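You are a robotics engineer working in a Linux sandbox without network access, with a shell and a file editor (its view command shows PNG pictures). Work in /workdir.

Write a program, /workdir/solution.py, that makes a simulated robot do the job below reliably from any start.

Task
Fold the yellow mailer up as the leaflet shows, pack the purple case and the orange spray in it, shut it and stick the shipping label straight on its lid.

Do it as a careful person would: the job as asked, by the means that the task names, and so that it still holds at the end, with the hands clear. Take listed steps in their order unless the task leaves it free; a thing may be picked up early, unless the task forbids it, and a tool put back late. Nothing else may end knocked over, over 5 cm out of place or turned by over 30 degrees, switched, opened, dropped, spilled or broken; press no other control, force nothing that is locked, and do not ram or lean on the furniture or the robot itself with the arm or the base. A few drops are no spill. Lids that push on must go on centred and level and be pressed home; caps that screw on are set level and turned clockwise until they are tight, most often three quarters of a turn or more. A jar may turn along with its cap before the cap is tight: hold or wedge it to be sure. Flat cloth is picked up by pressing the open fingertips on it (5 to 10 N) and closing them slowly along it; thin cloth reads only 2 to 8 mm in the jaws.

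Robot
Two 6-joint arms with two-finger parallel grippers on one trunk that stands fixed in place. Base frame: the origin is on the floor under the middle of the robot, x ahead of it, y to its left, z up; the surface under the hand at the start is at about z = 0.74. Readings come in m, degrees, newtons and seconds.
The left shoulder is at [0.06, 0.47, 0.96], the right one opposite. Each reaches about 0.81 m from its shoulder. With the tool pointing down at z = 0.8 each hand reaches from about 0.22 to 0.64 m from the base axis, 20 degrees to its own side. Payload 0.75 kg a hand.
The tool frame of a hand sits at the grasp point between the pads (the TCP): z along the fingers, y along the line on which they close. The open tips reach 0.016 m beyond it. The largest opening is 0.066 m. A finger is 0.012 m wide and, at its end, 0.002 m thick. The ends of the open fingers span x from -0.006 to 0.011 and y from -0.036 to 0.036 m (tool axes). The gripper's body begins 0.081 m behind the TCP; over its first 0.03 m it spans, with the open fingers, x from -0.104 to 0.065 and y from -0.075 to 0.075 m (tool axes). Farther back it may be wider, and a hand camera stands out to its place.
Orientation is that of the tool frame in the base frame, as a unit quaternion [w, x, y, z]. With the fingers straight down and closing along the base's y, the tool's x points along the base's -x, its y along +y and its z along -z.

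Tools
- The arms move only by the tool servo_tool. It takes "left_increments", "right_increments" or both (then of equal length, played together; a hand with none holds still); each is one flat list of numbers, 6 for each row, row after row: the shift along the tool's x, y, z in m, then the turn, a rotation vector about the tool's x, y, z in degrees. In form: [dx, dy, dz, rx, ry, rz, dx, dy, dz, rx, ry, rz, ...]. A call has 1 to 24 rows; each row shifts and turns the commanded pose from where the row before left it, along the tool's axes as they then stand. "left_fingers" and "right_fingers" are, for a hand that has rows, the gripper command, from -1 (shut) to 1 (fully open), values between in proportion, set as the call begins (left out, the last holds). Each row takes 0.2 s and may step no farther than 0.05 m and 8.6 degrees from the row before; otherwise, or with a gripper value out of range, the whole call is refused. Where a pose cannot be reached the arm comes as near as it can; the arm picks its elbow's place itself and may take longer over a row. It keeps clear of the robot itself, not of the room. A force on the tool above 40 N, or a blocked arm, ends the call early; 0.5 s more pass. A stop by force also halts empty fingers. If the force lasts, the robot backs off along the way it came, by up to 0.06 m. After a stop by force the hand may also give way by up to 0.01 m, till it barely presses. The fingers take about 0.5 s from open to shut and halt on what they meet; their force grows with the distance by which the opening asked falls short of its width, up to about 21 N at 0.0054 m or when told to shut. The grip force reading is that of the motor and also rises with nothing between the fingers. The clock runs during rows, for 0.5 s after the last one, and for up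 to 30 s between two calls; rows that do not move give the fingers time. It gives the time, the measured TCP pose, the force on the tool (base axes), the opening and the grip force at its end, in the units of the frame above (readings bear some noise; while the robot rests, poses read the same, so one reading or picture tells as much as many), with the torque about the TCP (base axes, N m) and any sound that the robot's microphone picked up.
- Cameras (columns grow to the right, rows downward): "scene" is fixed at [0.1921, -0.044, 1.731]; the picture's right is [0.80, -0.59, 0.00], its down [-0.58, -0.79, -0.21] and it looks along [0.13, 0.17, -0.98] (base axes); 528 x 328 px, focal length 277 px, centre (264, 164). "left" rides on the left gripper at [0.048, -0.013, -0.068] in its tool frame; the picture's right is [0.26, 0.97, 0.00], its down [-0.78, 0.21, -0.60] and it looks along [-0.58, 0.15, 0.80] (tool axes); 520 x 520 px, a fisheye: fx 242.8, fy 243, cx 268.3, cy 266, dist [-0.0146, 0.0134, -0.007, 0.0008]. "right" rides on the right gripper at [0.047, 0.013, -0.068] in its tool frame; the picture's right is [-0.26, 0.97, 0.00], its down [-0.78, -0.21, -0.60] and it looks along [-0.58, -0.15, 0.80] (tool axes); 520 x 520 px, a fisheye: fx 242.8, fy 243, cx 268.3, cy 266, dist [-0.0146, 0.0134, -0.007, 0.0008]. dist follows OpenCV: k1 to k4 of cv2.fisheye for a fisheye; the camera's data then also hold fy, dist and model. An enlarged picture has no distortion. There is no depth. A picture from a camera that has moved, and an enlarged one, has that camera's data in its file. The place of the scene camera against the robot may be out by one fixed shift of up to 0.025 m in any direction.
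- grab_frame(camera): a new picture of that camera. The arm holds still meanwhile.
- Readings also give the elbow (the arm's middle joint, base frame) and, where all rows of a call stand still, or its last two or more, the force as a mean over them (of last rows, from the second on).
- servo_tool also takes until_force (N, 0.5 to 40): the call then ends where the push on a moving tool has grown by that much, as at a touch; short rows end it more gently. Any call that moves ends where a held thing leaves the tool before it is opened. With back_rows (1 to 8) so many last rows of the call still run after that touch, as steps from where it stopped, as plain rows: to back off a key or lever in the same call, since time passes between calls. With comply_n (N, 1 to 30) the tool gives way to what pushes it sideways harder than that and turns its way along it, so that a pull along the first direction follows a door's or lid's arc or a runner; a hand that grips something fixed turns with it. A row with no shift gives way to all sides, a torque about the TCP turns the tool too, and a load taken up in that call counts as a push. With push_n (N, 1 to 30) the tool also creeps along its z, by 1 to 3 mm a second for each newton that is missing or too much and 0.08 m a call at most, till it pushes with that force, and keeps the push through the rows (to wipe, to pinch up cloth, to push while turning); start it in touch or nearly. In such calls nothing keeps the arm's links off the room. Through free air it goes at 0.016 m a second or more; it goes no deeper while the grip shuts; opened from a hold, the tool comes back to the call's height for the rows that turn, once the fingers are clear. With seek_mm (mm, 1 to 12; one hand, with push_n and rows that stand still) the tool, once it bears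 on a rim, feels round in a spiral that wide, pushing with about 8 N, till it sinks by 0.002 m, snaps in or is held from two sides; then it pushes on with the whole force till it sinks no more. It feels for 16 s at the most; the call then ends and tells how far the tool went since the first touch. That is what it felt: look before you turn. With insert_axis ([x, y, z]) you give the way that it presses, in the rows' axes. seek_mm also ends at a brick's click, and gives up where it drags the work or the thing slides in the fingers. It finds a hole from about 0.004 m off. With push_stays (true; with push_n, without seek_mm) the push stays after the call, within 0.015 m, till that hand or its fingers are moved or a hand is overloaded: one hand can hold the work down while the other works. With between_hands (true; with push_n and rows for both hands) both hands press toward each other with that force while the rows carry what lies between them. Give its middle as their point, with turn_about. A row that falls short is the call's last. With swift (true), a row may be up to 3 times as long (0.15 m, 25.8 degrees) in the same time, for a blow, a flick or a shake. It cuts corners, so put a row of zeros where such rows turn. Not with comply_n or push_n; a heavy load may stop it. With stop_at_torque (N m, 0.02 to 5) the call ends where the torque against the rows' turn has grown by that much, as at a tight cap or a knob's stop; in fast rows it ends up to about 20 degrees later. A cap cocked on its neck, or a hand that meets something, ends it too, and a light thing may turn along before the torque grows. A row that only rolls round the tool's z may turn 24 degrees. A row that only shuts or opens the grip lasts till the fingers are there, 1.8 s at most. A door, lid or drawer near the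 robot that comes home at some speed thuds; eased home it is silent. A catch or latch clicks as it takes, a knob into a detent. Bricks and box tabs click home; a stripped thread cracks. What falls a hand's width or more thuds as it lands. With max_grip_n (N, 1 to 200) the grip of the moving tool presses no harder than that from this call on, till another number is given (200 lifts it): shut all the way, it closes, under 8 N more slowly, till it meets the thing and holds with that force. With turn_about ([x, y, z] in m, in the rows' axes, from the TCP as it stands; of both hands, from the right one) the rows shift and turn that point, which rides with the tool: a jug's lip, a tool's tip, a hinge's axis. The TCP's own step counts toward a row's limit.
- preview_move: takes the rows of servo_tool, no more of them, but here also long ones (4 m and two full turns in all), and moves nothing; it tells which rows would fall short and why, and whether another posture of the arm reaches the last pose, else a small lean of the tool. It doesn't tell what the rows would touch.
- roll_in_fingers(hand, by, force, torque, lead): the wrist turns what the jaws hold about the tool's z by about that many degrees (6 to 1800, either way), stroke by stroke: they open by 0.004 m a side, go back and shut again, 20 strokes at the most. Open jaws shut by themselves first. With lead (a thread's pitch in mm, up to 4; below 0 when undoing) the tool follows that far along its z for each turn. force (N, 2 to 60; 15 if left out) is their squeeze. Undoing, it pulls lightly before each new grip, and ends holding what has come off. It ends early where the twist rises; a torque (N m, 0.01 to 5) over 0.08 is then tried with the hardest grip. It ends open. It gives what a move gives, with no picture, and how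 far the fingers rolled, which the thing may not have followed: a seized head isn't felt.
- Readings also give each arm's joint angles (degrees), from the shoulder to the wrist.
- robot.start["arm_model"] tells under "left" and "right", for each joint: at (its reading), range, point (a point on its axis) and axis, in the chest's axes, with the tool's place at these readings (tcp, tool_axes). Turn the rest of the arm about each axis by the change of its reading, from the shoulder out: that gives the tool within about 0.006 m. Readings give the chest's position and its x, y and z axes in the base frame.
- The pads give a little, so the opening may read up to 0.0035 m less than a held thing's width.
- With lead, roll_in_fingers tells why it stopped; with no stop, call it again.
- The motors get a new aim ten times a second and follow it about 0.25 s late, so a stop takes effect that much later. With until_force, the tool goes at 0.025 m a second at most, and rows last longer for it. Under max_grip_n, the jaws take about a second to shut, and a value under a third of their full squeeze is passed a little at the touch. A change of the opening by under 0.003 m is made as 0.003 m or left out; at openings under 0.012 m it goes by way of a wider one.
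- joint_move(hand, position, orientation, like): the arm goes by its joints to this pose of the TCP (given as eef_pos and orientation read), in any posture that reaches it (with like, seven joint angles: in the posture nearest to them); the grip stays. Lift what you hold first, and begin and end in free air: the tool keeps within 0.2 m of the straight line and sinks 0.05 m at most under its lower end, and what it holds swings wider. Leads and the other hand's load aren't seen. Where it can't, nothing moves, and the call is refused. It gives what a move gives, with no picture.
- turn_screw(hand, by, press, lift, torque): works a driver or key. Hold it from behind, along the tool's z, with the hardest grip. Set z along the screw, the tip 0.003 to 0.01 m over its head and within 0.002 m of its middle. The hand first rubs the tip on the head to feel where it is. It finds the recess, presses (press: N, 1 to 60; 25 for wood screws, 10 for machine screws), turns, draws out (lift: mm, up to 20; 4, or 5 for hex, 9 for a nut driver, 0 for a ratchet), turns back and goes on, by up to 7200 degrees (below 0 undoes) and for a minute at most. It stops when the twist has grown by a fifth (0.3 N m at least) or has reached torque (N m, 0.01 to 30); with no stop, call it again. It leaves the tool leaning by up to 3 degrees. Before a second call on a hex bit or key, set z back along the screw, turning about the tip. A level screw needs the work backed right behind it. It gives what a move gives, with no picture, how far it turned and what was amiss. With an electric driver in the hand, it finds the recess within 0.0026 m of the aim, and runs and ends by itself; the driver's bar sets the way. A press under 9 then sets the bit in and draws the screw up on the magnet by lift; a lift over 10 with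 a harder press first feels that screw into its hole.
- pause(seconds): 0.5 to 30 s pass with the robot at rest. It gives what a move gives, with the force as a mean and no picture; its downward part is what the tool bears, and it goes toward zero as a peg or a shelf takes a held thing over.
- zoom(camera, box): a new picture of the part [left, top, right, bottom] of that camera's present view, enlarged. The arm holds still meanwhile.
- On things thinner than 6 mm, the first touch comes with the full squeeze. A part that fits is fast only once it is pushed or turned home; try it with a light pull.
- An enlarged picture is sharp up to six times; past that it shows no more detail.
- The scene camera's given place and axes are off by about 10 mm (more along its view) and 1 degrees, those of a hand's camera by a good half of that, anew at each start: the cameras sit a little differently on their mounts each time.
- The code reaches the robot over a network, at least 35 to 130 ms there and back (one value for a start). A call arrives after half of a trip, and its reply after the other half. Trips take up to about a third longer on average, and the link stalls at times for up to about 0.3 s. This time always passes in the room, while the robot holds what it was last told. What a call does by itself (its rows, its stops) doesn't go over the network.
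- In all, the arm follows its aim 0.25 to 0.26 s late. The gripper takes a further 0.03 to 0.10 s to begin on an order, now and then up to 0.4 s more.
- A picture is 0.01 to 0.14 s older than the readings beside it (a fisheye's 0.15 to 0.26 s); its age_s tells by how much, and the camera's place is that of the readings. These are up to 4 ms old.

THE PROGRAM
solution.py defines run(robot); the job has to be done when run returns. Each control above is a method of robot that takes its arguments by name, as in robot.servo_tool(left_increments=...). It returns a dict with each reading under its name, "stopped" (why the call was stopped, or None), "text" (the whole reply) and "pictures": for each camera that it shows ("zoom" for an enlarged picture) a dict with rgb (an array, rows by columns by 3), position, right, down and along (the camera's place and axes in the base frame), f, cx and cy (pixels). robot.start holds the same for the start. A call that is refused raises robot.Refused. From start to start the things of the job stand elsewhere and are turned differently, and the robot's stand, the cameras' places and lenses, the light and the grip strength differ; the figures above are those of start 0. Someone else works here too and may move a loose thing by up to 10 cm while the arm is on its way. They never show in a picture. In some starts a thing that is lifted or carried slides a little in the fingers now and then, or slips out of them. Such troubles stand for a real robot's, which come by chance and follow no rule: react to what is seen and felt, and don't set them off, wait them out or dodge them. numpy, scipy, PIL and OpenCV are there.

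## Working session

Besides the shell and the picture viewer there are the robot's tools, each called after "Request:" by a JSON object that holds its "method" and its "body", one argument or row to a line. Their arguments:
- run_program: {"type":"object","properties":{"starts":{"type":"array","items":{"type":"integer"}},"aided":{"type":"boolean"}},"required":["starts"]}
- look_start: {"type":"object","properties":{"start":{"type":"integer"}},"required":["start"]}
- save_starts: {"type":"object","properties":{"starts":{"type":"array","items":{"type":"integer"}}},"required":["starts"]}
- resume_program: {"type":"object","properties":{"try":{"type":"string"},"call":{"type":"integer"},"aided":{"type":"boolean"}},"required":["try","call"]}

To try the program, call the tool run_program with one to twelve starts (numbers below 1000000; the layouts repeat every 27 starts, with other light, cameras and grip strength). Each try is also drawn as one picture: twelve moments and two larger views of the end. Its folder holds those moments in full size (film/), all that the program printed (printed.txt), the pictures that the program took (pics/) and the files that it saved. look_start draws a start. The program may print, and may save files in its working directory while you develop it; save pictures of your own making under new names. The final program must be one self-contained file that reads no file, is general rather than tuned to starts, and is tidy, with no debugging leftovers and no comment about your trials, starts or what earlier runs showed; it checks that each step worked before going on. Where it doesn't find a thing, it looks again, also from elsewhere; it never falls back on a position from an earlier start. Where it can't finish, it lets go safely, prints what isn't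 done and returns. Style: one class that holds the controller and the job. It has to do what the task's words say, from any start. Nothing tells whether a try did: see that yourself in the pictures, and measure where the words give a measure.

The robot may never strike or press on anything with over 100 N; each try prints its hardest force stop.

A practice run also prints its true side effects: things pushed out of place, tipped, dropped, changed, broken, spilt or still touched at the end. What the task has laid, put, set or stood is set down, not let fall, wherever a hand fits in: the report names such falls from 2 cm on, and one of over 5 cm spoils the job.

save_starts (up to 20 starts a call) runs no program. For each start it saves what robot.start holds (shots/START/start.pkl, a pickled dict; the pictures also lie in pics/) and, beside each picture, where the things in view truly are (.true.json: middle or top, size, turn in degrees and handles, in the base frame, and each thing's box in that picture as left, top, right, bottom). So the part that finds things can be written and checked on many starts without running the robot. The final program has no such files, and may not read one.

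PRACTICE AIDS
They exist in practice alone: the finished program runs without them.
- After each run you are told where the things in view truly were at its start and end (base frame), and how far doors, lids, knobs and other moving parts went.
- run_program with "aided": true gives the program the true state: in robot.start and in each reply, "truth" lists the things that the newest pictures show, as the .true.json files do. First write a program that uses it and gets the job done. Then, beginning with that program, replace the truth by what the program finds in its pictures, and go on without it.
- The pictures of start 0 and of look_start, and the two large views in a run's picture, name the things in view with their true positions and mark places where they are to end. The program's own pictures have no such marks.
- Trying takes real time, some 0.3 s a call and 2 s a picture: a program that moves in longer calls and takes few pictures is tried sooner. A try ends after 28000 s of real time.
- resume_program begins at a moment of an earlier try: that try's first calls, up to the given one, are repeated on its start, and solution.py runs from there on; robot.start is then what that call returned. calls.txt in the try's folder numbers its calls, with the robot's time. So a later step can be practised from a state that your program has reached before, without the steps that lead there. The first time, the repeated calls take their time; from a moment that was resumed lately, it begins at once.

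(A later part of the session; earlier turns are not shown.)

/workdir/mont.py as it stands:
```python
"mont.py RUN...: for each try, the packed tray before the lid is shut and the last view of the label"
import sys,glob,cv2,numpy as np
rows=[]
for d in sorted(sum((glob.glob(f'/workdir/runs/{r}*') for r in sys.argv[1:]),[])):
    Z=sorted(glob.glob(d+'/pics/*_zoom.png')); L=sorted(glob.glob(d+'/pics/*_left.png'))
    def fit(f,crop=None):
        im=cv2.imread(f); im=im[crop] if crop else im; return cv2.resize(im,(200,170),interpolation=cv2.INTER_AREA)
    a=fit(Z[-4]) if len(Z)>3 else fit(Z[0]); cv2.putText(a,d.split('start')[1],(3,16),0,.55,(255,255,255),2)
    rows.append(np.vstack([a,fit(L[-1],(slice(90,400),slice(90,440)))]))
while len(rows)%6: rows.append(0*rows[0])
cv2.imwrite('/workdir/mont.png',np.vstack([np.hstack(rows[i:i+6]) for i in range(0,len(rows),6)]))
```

View /workdir/mont.png

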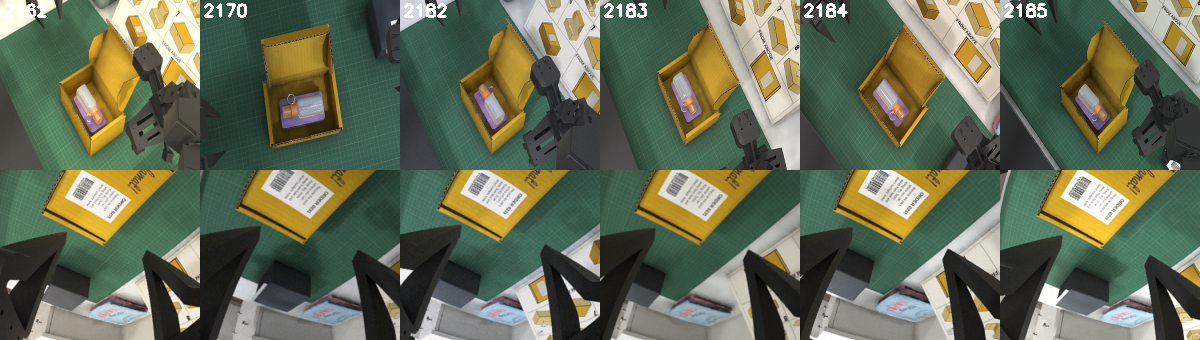

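Request:
{"method": "run_program", "body": {
  "starts": [31415,27182,16180,14142,57721,66260],
  "aided": false
}}

```text
start 31415: the program ran to its end; ended at 1013 s after 522 calls; force stops 0; side effects: none; picture: runs/096_start31415/film.png
truly, at the start (base frame, m): yellow mailer middle [0.3, 0.076, 0.749], turned -90.0 degrees; purple case middle [0.374, 0.408, 0.759], turned 171.0 degrees; yellow mailer inside top [0.304, 0.076, 0.751], turned -90.0 degrees; orange spray middle [0.539, 0.349, 0.765], turned -96.0 degrees; shipping label middle [0.41, -0.236, 0.823], turned -90.0 degrees; yellow mailer right back ear middle [0.389, -0.035, 0.749], turned to 0.0 degrees (shut 90.0, open 0.0); yellow mailer right outer wall middle [0.3, -0.044, 0.749], turned to 0.0 degrees (shut 90.0, open 0.0); yellow mailer back wall middle [0.391, 0.076, 0.749], turned to -0.0 degrees (shut 90.0, open 0.0); packing board middle [0.392, 0.076, 0.744], turned -90.0 degrees; yellow mailer right wall top middle [0.3, -0.079, 0.749], turned to -0.0 degrees (shut 90.0, open 0.0); yellow mailer right inner wall middle [0.3, -0.113, 0.749], turned to -0.0 degrees (shut 90.0, open 0.0); yellow mailer right lid wing middle [0.48, -0.024, 0.749], turned to 0.0 degrees (shut 90.0, open 0.0); yellow mailer lid middle [0.479, 0.076, 0.749], turned to 0.0 degrees (shut 90.0, open 0.0); yellow mailer right front ear middle [0.211, -0.035, 0.749], turned to -0.0 degrees (shut 90.0, open 0.0); yellow mailer front wall middle [0.21, 0.076, 0.749], turned to 0.0 degrees (shut 90.0, open 0.0); yellow mailer left back ear middle [0.389, 0.187, 0.749], turned to 0.0 degrees (shut 90.0, open 0.0)
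truly, at the end (base frame, m): yellow mailer inside top [0.399, 0.087, 0.751], turned -88.0 degrees; shipping label middle [0.396, 0.066, 0.812], turned -88.0 degrees; yellow mailer right wall top middle [0.397, 0.002, 0.813], turned to 82.3 degrees (shut 90.0, open 0.0); yellow mailer left wall top middle [0.392, 0.172, 0.813], turned to 88.3 degrees (shut 90.0, open 0.0); yellow mailer right outer wall middle [0.398, -0.002, 0.781], turned to 89.6 degrees (shut 90.0, open 0.0); yellow mailer right lid wing middle [0.398, 0.012, 0.787], turned to 96.3 degrees (shut 90.0, open 0.0); yellow mailer right inner wall middle [0.397, 0.005, 0.782], turned to 97.0 degrees (shut 90.0, open 0.0); yellow mailer left outer wall middle [0.392, 0.175, 0.781], turned to 89.6 degrees (shut 90.0, open 0.0); yellow mailer left lid wing middle [0.394, 0.161, 0.787], turned to 96.0 degrees (shut 90.0, open 0.0); yellow mailer left inner wall middle [0.393, 0.168, 0.782], turned to 91.0 degrees (shut 90.0, open 0.0); yellow mailer lid middle [0.396, 0.087, 0.81], turned to 91.5 degrees (shut 90.0, open 0.0); yellow mailer front wall middle [0.336, 0.085, 0.781], turned to 89.6 degrees (shut 90.0, open 0.0); yellow mailer tuck flap middle [0.339, 0.085, 0.78], turned to 88.1 degrees (shut 90.0, open 0.0); packing board middle [0.393, 0.076, 0.744], turned -90.0 degrees; label feeder middle [0.455, -0.236, 0.785], turned -90.0 degrees; yellow mailer back wall middle [0.453, 0.089, 0.781], turned to 90.8 degrees (shut 90.0, open 0.0)
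truly, parts that move: yellow mailer right back ear turns from 90 (shut) to 0 (open) degrees: 0 at the start, -23.2 to 142.4 on the way, 89.5 at the end; yellow mailer right outer wall turns from 90 (shut) to 0 (open) degrees: 0 at the start, -0.1 to 90.5 on the way, 89.6 at the end; yellow mailer back wall turns from 90 (shut) to 0 (open) degrees: -0 at the start, -0 to 146.1 on the way, 90.8 at the end; yellow mailer right wall top turns from 90 (shut) to 0 (open) degrees: -0 at the start, -0 to 99.7 on the way, 82.3 at the end; yellow mailer right inner wall turns from 90 (shut) to 0 (open) degrees: -0 at the start, -0.1 to 108.6 on the way, 97 at the end; yellow mailer right lid wing turns from 90 (shut) to 0 (open) degrees: 0 at the start, -1.5 to 162 on the way, 96.3 at the end; yellow mailer lid turns from 90 (shut) to 0 (open) degrees: 0 at the start, -55.1 to 91.5 on the way, 91.5 at the end; yellow mailer right front ear turns from 90 (shut) to 0 (open) degrees: -0 at the start, -69.7 to 141.7 on the way, 89.5 at the end
The mailer is folded, packed, shut and labelled.

start 27182: the program ran to its end; ended at 972 s after 517 calls; force stops 0; side effects: none; picture: runs/096_start27182/film.png
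truly, at the start (base frame, m): yellow mailer middle [0.3, 0.076, 0.749], turned -90.0 degrees; purple case middle [0.403, 0.45, 0.759], turned -135.0 degrees; yellow mailer inside top [0.304, 0.076, 0.751], turned -90.0 degrees; orange spray middle [0.539, 0.348, 0.765], turned -96.0 degrees; shipping label middle [0.41, -0.236, 0.823], turned -90.0 degrees; yellow mailer right back ear middle [0.389, -0.035, 0.749], turned to 0.0 degrees (shut 90.0, open 0.0); yellow mailer right outer wall middle [0.3, -0.044, 0.749], turned to 0.0 degrees (shut 90.0, open 0.0); yellow mailer back wall middle [0.391, 0.076, 0.749], turned to -0.0 degrees (shut 90.0, open 0.0); yellow mailer right wall top middle [0.3, -0.079, 0.749], turned to -0.0 degrees (shut 90.0, open 0.0); packing board middle [0.392, 0.076, 0.744], turned -90.0 degrees; yellow mailer right inner wall middle [0.3, -0.113, 0.749], turned to -0.0 degrees (shut 90.0, open 0.0); yellow mailer right lid wing middle [0.48, -0.024, 0.749], turned to 0.0 degrees (shut 90.0, open 0.0); yellow mailer right front ear middle [0.211, -0.035, 0.749], turned to -0.0 degrees (shut 90.0, open 0.0); yellow mailer lid middle [0.479, 0.076, 0.749], turned to 0.0 degrees (shut 90.0, open 0.0); yellow mailer front wall middle [0.21, 0.076, 0.749], turned to 0.0 degrees (shut 90.0, open 0.0); yellow mailer left back ear middle [0.389, 0.187, 0.749], turned to 0.0 degrees (shut 90.0, open 0.0)
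truly, at the end (base frame, m): yellow mailer inside top [0.404, 0.084, 0.751], turned -89.0 degrees; shipping label middle [0.402, 0.063, 0.812], turned -90.0 degrees; yellow mailer right wall top middle [0.401, -0.002, 0.813], turned to 81.1 degrees (shut 90.0, open 0.0); yellow mailer left wall top middle [0.399, 0.169, 0.813], turned to 88.0 degrees (shut 90.0, open 0.0); yellow mailer right outer wall middle [0.401, -0.005, 0.781], turned to 89.6 degrees (shut 90.0, open 0.0); yellow mailer right lid wing middle [0.402, 0.009, 0.787], turned to 94.9 degrees (shut 90.0, open 0.0); yellow mailer right inner wall middle [0.401, 0.002, 0.783], turned to 98.2 degrees (shut 90.0, open 0.0); yellow mailer left outer wall middle [0.399, 0.172, 0.781], turned to 89.6 degrees (shut 90.0, open 0.0); yellow mailer left lid wing middle [0.4, 0.159, 0.787], turned to 93.0 degrees (shut 90.0, open 0.0); yellow mailer left inner wall middle [0.399, 0.165, 0.782], turned to 91.4 degrees (shut 90.0, open 0.0); yellow mailer lid middle [0.4, 0.084, 0.81], turned to 91.5 degrees (shut 90.0, open 0.0); yellow mailer front wall middle [0.34, 0.083, 0.781], turned to 89.4 degrees (shut 90.0, open 0.0); yellow mailer tuck flap middle [0.344, 0.083, 0.78], turned to 88.1 degrees (shut 90.0, open 0.0); label feeder middle [0.454, -0.236, 0.785], turned -90.0 degrees; packing board middle [0.393, 0.076, 0.744], turned -90.0 degrees; yellow mailer back wall middle [0.458, 0.084, 0.781], turned to 90.8 degrees (shut 90.0, open 0.0)
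truly, parts that move: yellow mailer right back ear turns from 90 (shut) to 0 (open) degrees: 0 at the start, -23.9 to 144 on the way, 89.5 at the end; yellow mailer right outer wall turns from 90 (shut) to 0 (open) degrees: 0 at the start, -0.1 to 90.5 on the way, 89.6 at the end; yellow mailer back wall turns from 90 (shut) to 0 (open) degrees: -0 at the start, -0 to 146.4 on the way, 90.8 at the end; yellow mailer right wall top turns from 90 (shut) to 0 (open) degrees: -0 at the start, -0 to 99.6 on the way, 81.1 at the end; yellow mailer right inner wall turns from 90 (shut) to 0 (open) degrees: -0 at the start, -0 to 108.9 on the way, 98.2 at the end; yellow mailer right lid wing turns from 90 (shut) to 0 (open) degrees: 0 at the start, -1.5 to 159.8 on the way, 94.9 at the end; yellow mailer right front ear turns from 90 (shut) to 0 (open) degrees: -0 at the start, -52 to 141 on the way, 89.5 at the end; yellow mailer lid turns from 90 (shut) to 0 (open) degrees: 0 at the start, -54.2 to 91.5 on the way, 91.5 at the end
The mailer is folded, packed, shut and labelled.

start 16180: the program ran to its end; ended at 1040 s after 542 calls; force stops 0; side effects: none; picture: runs/096_start16180/film.png
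truly, at the start (base frame, m): yellow mailer middle [0.3, 0.076, 0.749], turned -90.0 degrees; purple case middle [0.36, 0.369, 0.759], turned 19.0 degrees; yellow mailer inside top [0.304, 0.076, 0.751], turned -90.0 degrees; orange spray middle [0.539, 0.348, 0.765], turned -96.0 degrees; shipping label middle [0.41, -0.236, 0.823], turned -90.0 degrees; yellow mailer right outer wall middle [0.3, -0.044, 0.749], turned to 0.0 degrees (shut 90.0, open 0.0); yellow mailer right wall top middle [0.3, -0.079, 0.749], turned to -0.0 degrees (shut 90.0, open 0.0); yellow mailer right front ear middle [0.211, -0.035, 0.749], turned to -0.0 degrees (shut 90.0, open 0.0); yellow mailer right inner wall middle [0.3, -0.113, 0.749], turned to -0.0 degrees (shut 90.0, open 0.0); yellow mailer right back ear middle [0.389, -0.035, 0.749], turned to 0.0 degrees (shut 90.0, open 0.0); yellow mailer front wall middle [0.21, 0.076, 0.749], turned to 0.0 degrees (shut 90.0, open 0.0); yellow mailer back wall middle [0.391, 0.076, 0.749], turned to -0.0 degrees (shut 90.0, open 0.0); packing board middle [0.392, 0.076, 0.744], turned -90.0 degrees; yellow mailer right lid wing middle [0.48, -0.024, 0.749], turned to 0.0 degrees (shut 90.0, open 0.0); yellow mailer left inner wall middle [0.3, 0.265, 0.749], turned to -0.0 degrees (shut 90.0, open 0.0); yellow mailer lid middle [0.479, 0.076, 0.749], turned to 0.0 degrees (shut 90.0, open 0.0)
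truly, at the end (base frame, m): yellow mailer inside top [0.404, 0.084, 0.751], turned -87.0 degrees; shipping label middle [0.401, 0.064, 0.812], turned -88.0 degrees; yellow mailer right wall top middle [0.404, -0.001, 0.812], turned to 92.4 degrees (shut 90.0, open 0.0); yellow mailer left wall top middle [0.396, 0.169, 0.813], turned to 88.4 degrees (shut 90.0, open 0.0); yellow mailer left outer wall middle [0.396, 0.173, 0.781], turned to 89.6 degrees (shut 90.0, open 0.0); yellow mailer right outer wall middle [0.404, -0.004, 0.781], turned to 89.6 degrees (shut 90.0, open 0.0); yellow mailer right lid wing middle [0.405, 0.009, 0.787], turned to 93.1 degrees (shut 90.0, open 0.0); yellow mailer right inner wall middle [0.404, 0.003, 0.781], turned to 87.0 degrees (shut 90.0, open 0.0); yellow mailer left lid wing middle [0.398, 0.159, 0.787], turned to 94.8 degrees (shut 90.0, open 0.0); yellow mailer left inner wall middle [0.396, 0.165, 0.782], turned to 90.9 degrees (shut 90.0, open 0.0); yellow mailer lid middle [0.401, 0.084, 0.81], turned to 91.5 degrees (shut 90.0, open 0.0); yellow mailer front wall middle [0.341, 0.081, 0.781], turned to 89.4 degrees (shut 90.0, open 0.0); yellow mailer tuck flap middle [0.344, 0.082, 0.78], turned to 88.1 degrees (shut 90.0, open 0.0); label feeder middle [0.455, -0.236, 0.785], turned -90.0 degrees; yellow mailer back wall middle [0.459, 0.087, 0.781], turned to 90.8 degrees (shut 90.0, open 0.0); packing board middle [0.394, 0.076, 0.744], turned -90.0 degrees
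truly, parts that move: yellow mailer right outer wall turns from 90 (shut) to 0 (open) degrees: 0 at the start, -0.1 to 90.4 on the way, 89.6 at the end; yellow mailer right wall top turns from 90 (shut) to 0 (open) degrees: -0 at the start, -0 to 99.7 on the way, 92.4 at the end; yellow mailer right front ear turns from 90 (shut) to 0 (open) degrees: -0 at the start, -69.6 to 143.4 on the way, 89.5 at the end; yellow mailer right inner wall turns from 90 (shut) to 0 (open) degrees: -0 at the start, -0.1 to 106.7 on the way, 87 at the end; yellow mailer right back ear turns from 90 (shut) to 0 (open) degrees: 0 at the start, -25.4 to 146.9 on the way, 89.5 at the end; yellow mailer front wall turns from 90 (shut) to 0 (open) degrees: 0 at the start, 0 to 159.9 on the way, 89.4 at the end; yellow mailer back wall turns from 90 (shut) to 0 (open) degrees: -0 at the start, -0 to 146.8 on the way, 90.8 at the end; yellow mailer right lid wing turns from 90 (shut) to 0 (open) degrees: 0 at the start, -4.2 to 161.6 on the way, 93.1 at the end
The mailer is folded, packed, shut and labelled.

start 14142: the program ran to its end; ended at 1112 s after 570 calls; force stops 0; side effects: none; picture: runs/096_start14142/film.png
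truly, at the start (base frame, m): yellow mailer middle [0.25, 0.176, 0.749], turned -90.0 degrees; purple case middle [0.341, 0.502, 0.759], turned -169.0 degrees; yellow mailer inside top [0.254, 0.176, 0.751], turned -90.0 degrees; orange spray middle [0.489, 0.448, 0.765], turned -96.0 degrees; shipping label middle [0.36, -0.136, 0.823], turned -90.0 degrees; yellow mailer right outer wall middle [0.25, 0.056, 0.749], turned to 0.0 degrees (shut 90.0, open 0.0); yellow mailer right wall top middle [0.25, 0.021, 0.749], turned to -0.0 degrees (shut 90.0, open 0.0); yellow mailer right back ear middle [0.339, 0.065, 0.749], turned to 0.0 degrees (shut 90.0, open 0.0); yellow mailer right inner wall middle [0.25, -0.013, 0.749], turned to -0.0 degrees (shut 90.0, open 0.0); yellow mailer right front ear middle [0.161, 0.065, 0.749], turned to -0.0 degrees (shut 90.0, open 0.0); yellow mailer back wall middle [0.341, 0.176, 0.749], turned to -0.0 degrees (shut 90.0, open 0.0); yellow mailer right lid wing middle [0.43, 0.076, 0.749], turned to 0.0 degrees (shut 90.0, open 0.0); packing board middle [0.342, 0.176, 0.744], turned -90.0 degrees; yellow mailer left inner wall middle [0.25, 0.365, 0.749], turned to -0.0 degrees (shut 90.0, open 0.0); label feeder middle [0.403, -0.136, 0.785], turned -90.0 degrees; yellow mailer front wall middle [0.16, 0.176, 0.749], turned to 0.0 degrees (shut 90.0, open 0.0)
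truly, at the end (base frame, m): yellow mailer inside top [0.402, 0.087, 0.751], turned -89.0 degrees; shipping label middle [0.4, 0.067, 0.812], turned -89.0 degrees; yellow mailer right wall top middle [0.399, 0.002, 0.813], turned to 82.2 degrees (shut 90.0, open 0.0); yellow mailer left wall top middle [0.397, 0.172, 0.813], turned to 88.5 degrees (shut 90.0, open 0.0); yellow mailer right outer wall middle [0.399, -0.002, 0.781], turned to 89.6 degrees (shut 90.0, open 0.0); yellow mailer right lid wing middle [0.4, 0.012, 0.787], turned to 94.6 degrees (shut 90.0, open 0.0); yellow mailer right inner wall middle [0.399, 0.005, 0.782], turned to 97.1 degrees (shut 90.0, open 0.0); label feeder middle [0.392, -0.159, 0.785], turned -73.0 degrees; yellow mailer left outer wall middle [0.397, 0.175, 0.781], turned to 89.6 degrees (shut 90.0, open 0.0); yellow mailer left lid wing middle [0.398, 0.162, 0.787], turned to 95.7 degrees (shut 90.0, open 0.0); yellow mailer left inner wall middle [0.397, 0.168, 0.782], turned to 90.8 degrees (shut 90.0, open 0.0); yellow mailer lid middle [0.399, 0.087, 0.81], turned to 91.5 degrees (shut 90.0, open 0.0); yellow mailer front wall middle [0.339, 0.086, 0.781], turned to 89.4 degrees (shut 90.0, open 0.0); yellow mailer tuck flap middle [0.342, 0.086, 0.78], turned to 88.1 degrees (shut 90.0, open 0.0); packing board middle [0.343, 0.176, 0.744], turned -90.0 degrees; yellow mailer back wall middle [0.456, 0.088, 0.781], turned to 90.8 degrees (shut 90.0, open 0.0)
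truly, parts that move: yellow mailer right outer wall turns from 90 (shut) to 0 (open) degrees: 0 at the start, -0.1 to 90.4 on the way, 89.6 at the end; yellow mailer right wall top turns from 90 (shut) to 0 (open) degrees: -0 at the start, -0 to 99.7 on the way, 82.2 at the end; yellow mailer right back ear turns from 90 (shut) to 0 (open) degrees: 0 at the start, -27.8 to 145.3 on the way, 89.5 at the end; yellow mailer right inner wall turns from 90 (shut) to 0 (open) degrees: -0 at the start, -0 to 107 on the way, 97.1 at the end; yellow mailer right front ear turns from 90 (shut) to 0 (open) degrees: -0 at the start, -73.7 to 140 on the way, 89.5 at the end; yellow mailer back wall turns from 90 (shut) to 0 (open) degrees: -0 at the start, -0.1 to 148.2 on the way, 90.8 at the end; yellow mailer right lid wing turns from 90 (shut) to 0 (open) degrees: 0 at the start, -2.1 to 161.5 on the way, 94.6 at the end; yellow mailer left inner wall turns from 90 (shut) to 0 (open) degrees: -0 at the start, -0 to 110.1 on the way, 90.8 at the end
Trouble in 'crease walls': the tuck flap is not in the fingers.
The mailer is folded, packed, shut and labelled.

start 57721: the program ran to its end; ended at 992 s after 539 calls; force stops 0; side effects: none; picture: runs/096_start57721/film.png
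truly, at the start (base frame, m): yellow mailer middle [0.297, 0.086, 0.749], turned -90.0 degrees; purple case middle [0.444, 0.285, 0.759], turned 88.0 degrees; yellow mailer inside top [0.301, 0.086, 0.751], turned -90.0 degrees; orange spray middle [0.519, 0.436, 0.765], turned 104.0 degrees; shipping label middle [0.406, -0.226, 0.823], turned -90.0 degrees; yellow mailer right back ear middle [0.386, -0.025, 0.749], turned to 0.0 degrees (shut 90.0, open 0.0); yellow mailer right outer wall middle [0.296, -0.034, 0.749], turned to 0.0 degrees (shut 90.0, open 0.0); yellow mailer right wall top middle [0.296, -0.068, 0.749], turned to -0.0 degrees (shut 90.0, open 0.0); yellow mailer right inner wall middle [0.296, -0.103, 0.749], turned to -0.0 degrees (shut 90.0, open 0.0); yellow mailer back wall middle [0.387, 0.086, 0.749], turned to -0.0 degrees (shut 90.0, open 0.0); packing board middle [0.389, 0.086, 0.744], turned -90.0 degrees; yellow mailer right lid wing middle [0.477, -0.014, 0.749], turned to 0.0 degrees (shut 90.0, open 0.0); yellow mailer right front ear middle [0.207, -0.024, 0.749], turned to -0.0 degrees (shut 90.0, open 0.0); yellow mailer left inner wall middle [0.297, 0.276, 0.749], turned to -0.0 degrees (shut 90.0, open 0.0); yellow mailer lid middle [0.476, 0.086, 0.749], turned to 0.0 degrees (shut 90.0, open 0.0); yellow mailer left wall top middle [0.297, 0.241, 0.749], turned to -0.0 degrees (shut 90.0, open 0.0)
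truly, at the end (base frame, m): yellow mailer inside top [0.395, 0.098, 0.751], turned -89.0 degrees; shipping label middle [0.392, 0.079, 0.812], turned -90.0 degrees; yellow mailer right wall top middle [0.393, 0.012, 0.813], turned to 84.0 degrees (shut 90.0, open 0.0); yellow mailer left wall top middle [0.389, 0.183, 0.813], turned to 88.6 degrees (shut 90.0, open 0.0); yellow mailer right outer wall middle [0.393, 0.009, 0.781], turned to 89.6 degrees (shut 90.0, open 0.0); yellow mailer right lid wing middle [0.394, 0.023, 0.787], turned to 95.9 degrees (shut 90.0, open 0.0); yellow mailer right inner wall middle [0.393, 0.016, 0.782], turned to 95.3 degrees (shut 90.0, open 0.0); yellow mailer left outer wall middle [0.389, 0.186, 0.781], turned to 89.6 degrees (shut 90.0, open 0.0); yellow mailer left lid wing middle [0.391, 0.173, 0.787], turned to 93.5 degrees (shut 90.0, open 0.0); yellow mailer left inner wall middle [0.389, 0.179, 0.782], turned to 90.7 degrees (shut 90.0, open 0.0); yellow mailer lid middle [0.392, 0.098, 0.81], turned to 91.5 degrees (shut 90.0, open 0.0); yellow mailer front wall middle [0.332, 0.096, 0.781], turned to 89.5 degrees (shut 90.0, open 0.0); yellow mailer tuck flap middle [0.335, 0.096, 0.78], turned to 88.1 degrees (shut 90.0, open 0.0); label feeder middle [0.45, -0.226, 0.785], turned -90.0 degrees; packing board middle [0.39, 0.086, 0.744], turned -90.0 degrees; yellow mailer back wall middle [0.45, 0.099, 0.781], turned to 90.8 degrees (shut 90.0, open 0.0)
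truly, parts that move: yellow mailer right back ear turns from 90 (shut) to 0 (open) degrees: 0 at the start, -24 to 143.9 on the way, 89.5 at the end; yellow mailer right outer wall turns from 90 (shut) to 0 (open) degrees: 0 at the start, -0.1 to 90.5 on the way, 89.6 at the end; yellow mailer right wall top turns from 90 (shut) to 0 (open) degrees: -0 at the start, -0 to 99.7 on the way, 84 at the end; yellow mailer right inner wall turns from 90 (shut) to 0 (open) degrees: -0 at the start, -0 to 108.6 on the way, 95.3 at the end; yellow mailer back wall turns from 90 (shut) to 0 (open) degrees: -0 at the start, -0 to 146.4 on the way, 90.8 at the end; yellow mailer right lid wing turns from 90 (shut) to 0 (open) degrees: 0 at the start, -1.5 to 161.9 on the way, 95.9 at the end; yellow mailer right front ear turns from 90 (shut) to 0 (open) degrees: -0 at the start, -66.5 to 141 on the way, 89.5 at the end; yellow mailer left inner wall turns from 90 (shut) to 0 (open) degrees: -0 at the start, -0 to 109.8 on the way, 90.7 at the end
The mailer is folded, packed, shut and labelled.

start 66260: the program ran to its end; ended at 997 s after 522 calls; force stops 0; side effects: none; picture: runs/096_start66260/film.png
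truly, at the start (base frame, m): yellow mailer middle [0.3, 0.076, 0.749], turned -90.0 degrees; purple case middle [0.307, 0.372, 0.759], turned -17.0 degrees; yellow mailer inside top [0.304, 0.076, 0.751], turned -90.0 degrees; orange spray middle [0.541, 0.451, 0.765], turned -10.0 degrees; shipping label middle [0.41, -0.236, 0.823], turned -90.0 degrees; yellow mailer right back ear middle [0.389, -0.035, 0.749], turned to 0.0 degrees (shut 90.0, open 0.0); yellow mailer right outer wall middle [0.3, -0.044, 0.749], turned to 0.0 degrees (shut 90.0, open 0.0); yellow mailer right wall top middle [0.3, -0.079, 0.749], turned to -0.0 degrees (shut 90.0, open 0.0); yellow mailer right inner wall middle [0.3, -0.113, 0.749], turned to -0.0 degrees (shut 90.0, open 0.0); yellow mailer back wall middle [0.391, 0.076, 0.749], turned to -0.0 degrees (shut 90.0, open 0.0); packing board middle [0.392, 0.076, 0.744], turned -90.0 degrees; yellow mailer right lid wing middle [0.48, -0.024, 0.749], turned to 0.0 degrees (shut 90.0, open 0.0); yellow mailer right front ear middle [0.211, -0.035, 0.749], turned to -0.0 degrees (shut 90.0, open 0.0); yellow mailer lid middle [0.479, 0.076, 0.749], turned to 0.0 degrees (shut 90.0, open 0.0); yellow mailer front wall middle [0.21, 0.076, 0.749], turned to 0.0 degrees (shut 90.0, open 0.0); label feeder middle [0.453, -0.236, 0.785], turned -90.0 degrees
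truly, at the end (base frame, m): yellow mailer inside top [0.39, 0.084, 0.751], turned -87.0 degrees; shipping label middle [0.386, 0.063, 0.812], turned -87.0 degrees; yellow mailer right wall top middle [0.391, -0.001, 0.813], turned to 89.1 degrees (shut 90.0, open 0.0); yellow mailer left wall top middle [0.382, 0.169, 0.813], turned to 88.2 degrees (shut 90.0, open 0.0); yellow mailer right outer wall middle [0.391, -0.005, 0.781], turned to 89.6 degrees (shut 90.0, open 0.0); yellow mailer right lid wing middle [0.392, 0.009, 0.787], turned to 95.7 degrees (shut 90.0, open 0.0); yellow mailer right inner wall middle [0.391, 0.003, 0.782], turned to 90.2 degrees (shut 90.0, open 0.0); yellow mailer left outer wall middle [0.381, 0.172, 0.781], turned to 89.6 degrees (shut 90.0, open 0.0); yellow mailer left lid wing middle [0.383, 0.159, 0.787], turned to 95.3 degrees (shut 90.0, open 0.0); yellow mailer left inner wall middle [0.382, 0.165, 0.782], turned to 91.2 degrees (shut 90.0, open 0.0); yellow mailer lid middle [0.387, 0.084, 0.81], turned to 91.5 degrees (shut 90.0, open 0.0); yellow mailer front wall middle [0.327, 0.081, 0.781], turned to 89.6 degrees (shut 90.0, open 0.0); yellow mailer tuck flap middle [0.33, 0.081, 0.78], turned to 88.1 degrees (shut 90.0, open 0.0); label feeder middle [0.454, -0.236, 0.785], turned -90.0 degrees; yellow mailer back wall middle [0.445, 0.087, 0.781], turned to 90.8 degrees (shut 90.0, open 0.0); packing board middle [0.393, 0.076, 0.744], turned -90.0 degrees
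truly, parts that move: yellow mailer right back ear turns from 90 (shut) to 0 (open) degrees: 0 at the start, -24.2 to 145.3 on the way, 89.5 at the end; yellow mailer right outer wall turns from 90 (shut) to 0 (open) degrees: 0 at the start, -0.1 to 90.5 on the way, 89.6 at the end; yellow mailer right wall top turns from 90 (shut) to 0 (open) degrees: -0 at the start, -0 to 99.7 on the way, 89.1 at the end; yellow mailer right inner wall turns from 90 (shut) to 0 (open) degrees: -0 at the start, -0 to 109.3 on the way, 90.2 at the end; yellow mailer back wall turns from 90 (shut) to 0 (open) degrees: -0 at the start, -0 to 146.5 on the way, 90.8 at the end; yellow mailer right lid wing turns from 90 (shut) to 0 (open) degrees: 0 at the start, -4.6 to 161.2 on the way, 95.7 at the end; yellow mailer right front ear turns from 90 (shut) to 0 (open) degrees: -0 at the start, -63.9 to 143.2 on the way, 89.5 at the end; yellow mailer lid turns from 90 (shut) to 0 (open) degrees: 0 at the start, -55.4 to 91.5 on the way, 91.5 at the end
The mailer is folded, packed, shut and labelled.
```

```bash
cd /workdir && cat src_095/[0-9]_*.py | cmp - solution.py && echo same && python3 mont.py 096 && ls
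```

```text
same
__pycache__
b.sh
cal0.pkl
cen.py
cl.py
dev.py
dry.py
dry2.py
dv.sh
e.py
e1.py
e2.py
e3.py
e4.py
e5.py
e_proto.py
ed.py
fit_trail.py
geo.py
hyp.py
kin.py
lab.py
lib0.py
lib1.py
lib2.py
lib3.py
lv.py
mk.sh
mont.png
mont.py
mv.py
pics
pr.sh
pv.py
r.sh
runs
shots
slip.py
sm.sh
solution.py
src
src_084
src_095
start0
tail1.py
tmp
tools.py
upd.py
vis.py
```

View /workdir/mont.png

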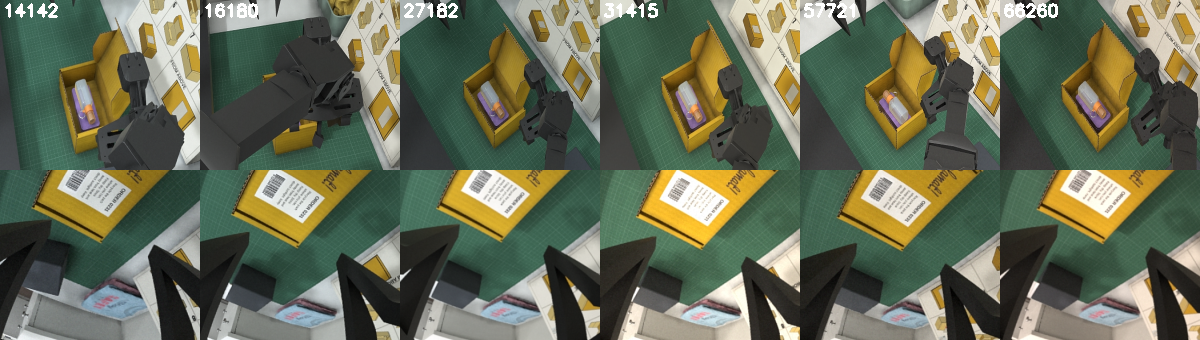

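```bash
cd /workdir && cat mont.py && ls runs | tail -15 && ls runs/096*16180* && ls runs/096*16180*/film && cat runs/096*16180*/printed.txt | tail -30; echo; cat runs/096*14142*/printed.txt | tail -30
```

```text
"mont.py RUN...: for each try, the packed tray before the lid is shut and the last view of the label"
import sys,glob,cv2,numpy as np
rows=[]
for d in sorted(sum((glob.glob(f'/workdir/runs/{r}*') for r in sys.argv[1:]),[])):
    Z=sorted(glob.glob(d+'/pics/*_zoom.png')); L=sorted(glob.glob(d+'/pics/*_left.png'))
    def fit(f,crop=None):
        im=cv2.imread(f); im=im[crop] if crop else im; return cv2.resize(im,(200,170),interpolation=cv2.INTER_AREA)
    a=fit(Z[-4]) if len(Z)>3 else fit(Z[0]); cv2.putText(a,d.split('start')[1],(3,16),0,.55,(255,255,255),2)
    rows.append(np.vstack([a,fit(L[-1],(slice(90,400),slice(90,440)))]))
while len(rows)%6: rows.append(0*rows[0])
cv2.imwrite('/workdir/mont.png',np.vstack([np.hstack(rows[i:i+6]) for i in range(0,len(rows),6)]))
092_start1090
093_start1090
094_start1090
095_start2162
095_start2170
095_start2182
095_start2183
095_start2184
095_start2185
096_start14142
096_start16180
096_start27182
096_start31415
096_start57721
096_start66260
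calls.txt
film
film.png
pics
printed.txt
solution.py
00_0s.png
01_36s.png
02_75s.png
03_111s.png
04_159s.png
05_231s.png
06_329s.png
07_478s.png
08_659s.png
09_771s.png
10_902s.png
11_1040s.png
The mailer is folded, packed, shut and labelled.

Trouble in 'crease walls': the tuck flap is not in the fingers.
The mailer is folded, packed, shut and labelled.
```

```bash
cd /workdir && python3 - <<'E'
import glob,cv2,numpy as np
d='/workdir/runs/096_start16180'
Z=sorted(glob.glob(d+'/pics/*_zoom.png'))
print([z.split('/')[-1] for z in Z])
ims=[]
for f in Z[-8:]+[d+'/film/08_659s.png',d+'/film/09_771s.png',d+'/film/10_902s.png',d+'/film/11_1040s.png']:
    im=cv2.resize(cv2.imread(f),(320,260),interpolation=cv2.INTER_AREA); cv2.putText(im,f.split('/')[-1],(3,16),0,.5,(255,255,255),2); ims.append(im)
cv2.imwrite('tmp/m16180.png',np.vstack([np.hstack(ims[i:i+4]) for i in range(0,12,4)]))
E
```

```text
['071_zoom.png', '078_zoom.png', '090_zoom.png', '113_zoom.png', '121_zoom.png', '134_zoom.png', '142_zoom.png', '164_zoom.png', '173_zoom.png', '192_zoom.png', '214_zoom.png', '219_zoom.png', '236_zoom.png', '252_zoom.png', '258_zoom.png', '271_zoom.png', '321_zoom.png', '338_zoom.png', '346_zoom.png', '386_zoom.png', '389_zoom.png', '405_zoom.png', '428_zoom.png', '452_zoom.png', '469_zoom.png', '485_zoom.png', '500_zoom.png', '515_zoom.png', '530_zoom.png', '553_zoom.png', '557_zoom.png', '595_zoom.png']
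```

View /workdir/tmp/m16180.png

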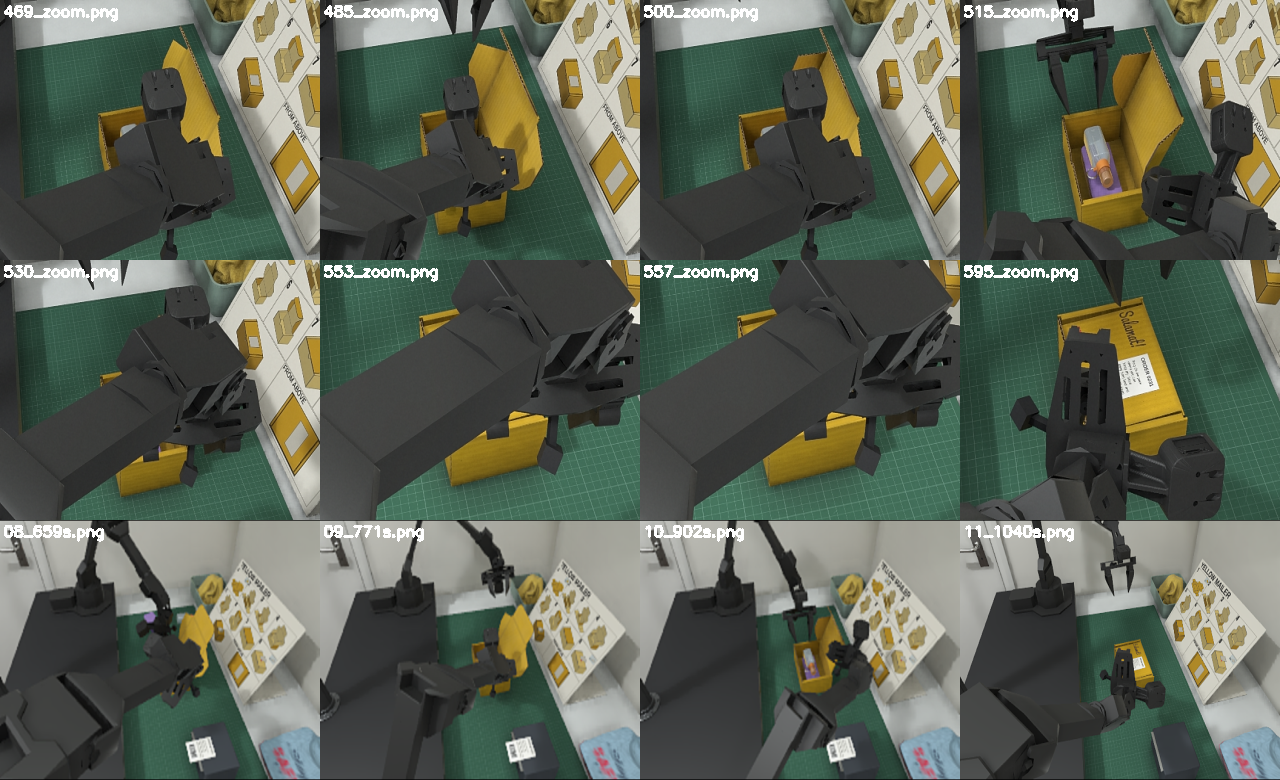

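```bash
cd /workdir && grep -n "def " solution.py | head -150; grep -n "the tuck flap is not in the fingers" solution.py
```

```text
55:def sin(angle):
59:def cos(angle):
63:def bearing(y, x):
67:def wrap(angle, period=360):
71:def blend(x, knots, *tables):
76:def rx(angle):
81:def ry(angle):
86:def rz(angle):
91:def turn(vector):
95:def turn_of(matrix):
99:def aim(heading, dip, roll=0):
104:def upright(heading, to_x=0, to_y=0):
109:def along(fingers, jaws):
117:def cut_blank():
119:    def mirrored(half):
145:def trace_edges(panels):
180:    def __init__(self, robot):
203:    def links(side, q):
214:    def forward(self, side, q):
220:    def inverse(side, tcp, axes):
232:    def joints(self, side):
238:    def true_pose(self, side, q, errors=None):
245:    def joints_for(self, side, tip, axes, roll=0.0):
264:    def pose(self, side):
267:    def aimed(self, side):
270:    def lag(self, side):
274:    def opening(self, side):
277:    def holds_card(self, side):
280:    def holds_wall(self, side):
285:    def trail_terms(self, side, q):
299:    def lead(self, side, q):
303:    def learn_trail(self, side, travelled):
320:    def call(self, control, **arguments):
329:    def wait(self, seconds):
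332:    def anchor(self, side, presumed):
346:    def row(self, side, start, end):
351:    def batch(self, queue):
365:    def send(self, queue, openings):
386:    def play(self, tracks, opening=None, free=False):
414:    def line(self, side, poses, step, swivel=6):
427:    def move(self, side, *poses, opening=None, step=25, swivel=6, free=False):
431:    def move_both(self, left, right, step=25, swivel=6, free=False):
434:    def travel(self, side, pose, opening=None, roll=0.0):
444:    def grip(self, side, opening):
447:    def retrace(self, side):
454:    def back_off(self, side, distance, rise=0):
464:    def place(self):
467:    def fold(self, crease):
470:    def at(self, point, axes, pad=0.0, edge=3.5):
479:    def in_mailer(self, point):
484:    def panel_frames(belief):
493:    def on(self, panel, x, y, folds):
500:    def edge_points(self, belief):
507:    def make_view(self, camera, picture):
531:    def sample(image, pixels, order=0):
534:    def photograph(self, camera, points=None):
546:    def camera_pose(self, view, belief=None):
558:    def project(view, pose, points):
568:    def plan_view(self, view, centre, height, reach, slope=(0, 0)):
576:    def silhouette(self, view, pose, points, tangents):
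591:    def twists(self, view, belief, frames):
611:    def evidence(self, view, belief, tolerance):
637:    def agreement(self, belief):
651:    def refine(self, start, guess, doubt, tolerances=COARSE + FINE):
662:    def search(self, reach):
679:    def update(self, loose, still=False):
685:        def better(fit, start, guess, margin):
710:    def look(self, expected=None, others=()):
723:    def park(self, side):
727:    def calibrate(self):
751:    def find_mat_end(self, views):
765:    def slide_out(self):
770:        def tips(x, z, y=122):
786:    def under_tuck(self, angle, radius, crease, roll, dip=0, heading=-90, y=52, pad=33):
791:    def scoop_tuck(self, crease, low, high):
800:    def hold_down(self, x, axes):
805:    def draw_out(self, holder):
821:    def crease_front(self):
825:        def raised(angle):
841:    def crease_back(self):
853:    def crease_walls(self):
862:    def square_up(self):
883:    def hold_flap(self, x, y, opening):
890:    def bear_on(self, path, angle, limit):
900:    def raise_front(self):
904:        def pad(angle, gap=0):
927:    def raise_back(self):
931:        def push(angle, gap=0, y=None):
938:        def release(angle):
943:        def behind(angle, radius, offset, y, axes):
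962:    def right_ear(self, wall, angle, above=0):
968:    def hold_wall(self, wall, angle=93):
979:    def leave_wall(self):
984:    def lean_lid(self):
986:        def pinch(lid, y=50):
1011:    def turn_ear(self, wall):
1016:        def pinch(angle, short=0):
1041:    def fold_left_ears(self):
1048:    def sweep_ear(self, sign):
1050:        def tip(inward, outward, swing, dip=53, height=16):
1062:    def take_left_wall(self):
1072:    def fold_right_ears(self):
1088:    def crease_left_side(self):
1094:        def ear(roll, back=0, bent=0):
1122:    def side_axes(side, dip):
1126:    def under_flap(self, side, angle, dip, overlap=24, gap=0, lift=0):
1132:    def bend_over(self, side):
1134:        def bend(angle, opening=0):
1145:    def take_curl(self, side):
1147:        def pose(angle, opening=66, short=0):
1158:    def straddle(self, side, y, z, dip, pad=0):
1162:    def push_in(self, side):
1172:    def pinch_side(self, side):
1181:    def rock_side(self, side):
1183:        def height():
1201:    def raise_left_flap(self):
1203:        def under(angle):
1212:    def close_left_side(self):
1237:    def carry_tray(self):
1243:    def raise_right_flap(self):
1245:        def under(angle, lift=0):
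1267:    def close_right_side(self):
1285:    def set_tray(self):
1300:    def blob(mask):
1307:    def rectangle(mask, grid):
1325:    def find_case(self, view, near, reach, base):
1335:    def find_spray(self, view, near, reach, base):
1344:        def colours(across):
1359:    def find_item(self, finder):
1371:    def above(self, middle, direction, height):
1377:    def inside(self, middle):
1380:    def pick(self, finder, width, depth, base=0):
1382:        def above(height):
1410:    def holds_item(self, width):
1416:    def set_down(self, width, pose):
1430:    def clear_room(self):
1450:    def pack(self, finder, width, depth, base):
1452:        def over(height, shift):
1474:    def pack_case(self):
1477:    def pack_spray(self):
1482:    def hold(self, side, dip):
1484:        def spot(y, z):
1491:    def unhold(self, side):
1496:    def on_lid(angle, up, inward, y):
1500:    def lid_angle(self):
1503:    def fold_tuck(self):
1508:        def pinch(lid, bend, y=53):
1535:    def twist_wing(self, side):
1537:        def slot(angle, out=6):
1553:    def fold_wing(self, side):
813:            raise RuntimeError("the tuck flap is not in the fingers")
1520:            raise RuntimeError("the tuck flap is not in the fingers")
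```

```bash
cd /workdir && cut -c1-170 runs/096_start14142/calls.txt | sed -n 1,140p
```

```text
1 0.8 s joint_move
2 2.5 s servo_tool
3 3.6 s pause
4 3.8 s grab_frame
5 8.7 s servo_tool
6 9.8 s pause
7 9.9 s grab_frame
8 15.0 s servo_tool
9 16.1 s pause
10 16.2 s grab_frame
11 20.1 s servo_tool
12 21.2 s pause
13 21.3 s grab_frame
14 24.9 s servo_tool
15 26.1 s pause
16 26.3 s grab_frame
17 31.4 s servo_tool
18 32.5 s pause
19 32.7 s grab_frame
20 36.8 s servo_tool
21 37.9 s pause
22 38.1 s grab_frame
23 41.7 s servo_tool
24 42.9 s pause
25 43.0 s grab_frame
26 44.0 s joint_move
27 47.1 s servo_tool
28 48.2 s pause
29 48.4 s grab_frame
30 50.8 s servo_tool
31 52.0 s pause
32 52.1 s grab_frame
33 57.2 s servo_tool
34 58.3 s pause
35 58.4 s grab_frame
36 64.1 s servo_tool
37 65.2 s servo_tool
38 66.3 s pause
39 66.5 s grab_frame
40 68.9 s servo_tool
41 70.1 s pause
42 70.2 s grab_frame
43 75.7 s servo_tool
44 76.8 s pause
45 76.9 s grab_frame
46 81.2 s servo_tool
47 82.4 s pause
48 82.6 s grab_frame
49 85.6 s servo_tool
50 86.8 s pause
51 86.9 s grab_frame
52 92.5 s servo_tool
53 96.8 s servo_tool
54 100.4 s servo_tool
55 101.9 s zoom
56 105.7 s servo_tool
57 105.9 s grab_frame
58 107.2 s servo_tool
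59 107.4 s grab_frame
60 111.0 s servo_tool
61 111.1 s zoom
62 111.3 s grab_frame
63 111.5 s grab_frame
64 114.7 s servo_tool
65 117.3 s servo_tool
66 119.6 s servo_tool
67 120.8 s servo_tool
68 123.8 s servo_tool
69 125.4 s servo_tool
70 125.6 s zoom
71 125.7 s grab_frame
72 126.0 s grab_frame
73 127.9 s servo_tool
74 131.4 s servo_tool
75 133.4 s servo_tool
76 135.4 s servo_tool
77 139.3 s servo_tool
78 140.9 s servo_tool
79 143.5 s servo_tool
80 147.3 s servo_tool
81 148.4 s servo_tool
82 149.7 s servo_tool
83 150.6 s servo_tool
84 151.9 s servo_tool
85 152.8 s servo_tool
86 153.6 s servo_tool
87 154.8 s servo_tool
88 155.8 s servo_tool
89 156.9 s servo_tool
90 157.9 s servo_tool
91 159.0 s servo_tool
92 160.0 s servo_tool
93 165.5 s servo_tool
94 167.9 s servo_tool
95 168.8 s servo_tool
96 170.8 s servo_tool
97 171.7 s servo_tool
98 175.1 s servo_tool
99 176.2 s servo_tool
100 178.2 s servo_tool
101 182.7 s servo_tool
102 185.8 s servo_tool
103 185.9 s zoom
104 186.1 s grab_frame
105 186.2 s grab_frame
106 204.2 s servo_tool
107 207.9 s servo_tool
108 209.9 s servo_tool
109 212.0 s servo_tool
110 216.5 s servo_tool
111 218.2 s servo_tool
112 220.7 s servo_tool
113 224.3 s servo_tool
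114 225.3 s servo_tool
115 226.7 s servo_tool
116 228.0 s servo_tool
117 228.9 s servo_tool
118 229.8 s servo_tool
119 232.1 s servo_tool
120 234.7 s servo_tool
121 236.9 s servo_tool
122 239.0 s servo_tool
123 240.3 s servo_tool
124 241.2 s servo_tool
125 242.5 s servo_tool
126 247.0 s servo_tool
127 253.6 s pause
128 256.6 s servo_tool
129 258.6 s servo_tool
130 261.2 s servo_tool
131 263.7 s servo_tool
132 265.7 s servo_tool
133 265.9 s zoom
134 266.0 s grab_frame
135 266.2 s grab_frame
136 272.3 s servo_tool
137 273.1 s servo_tool
138 276.4 s servo_tool
139 279.1 s servo_tool
140 279.3 s zoom
```

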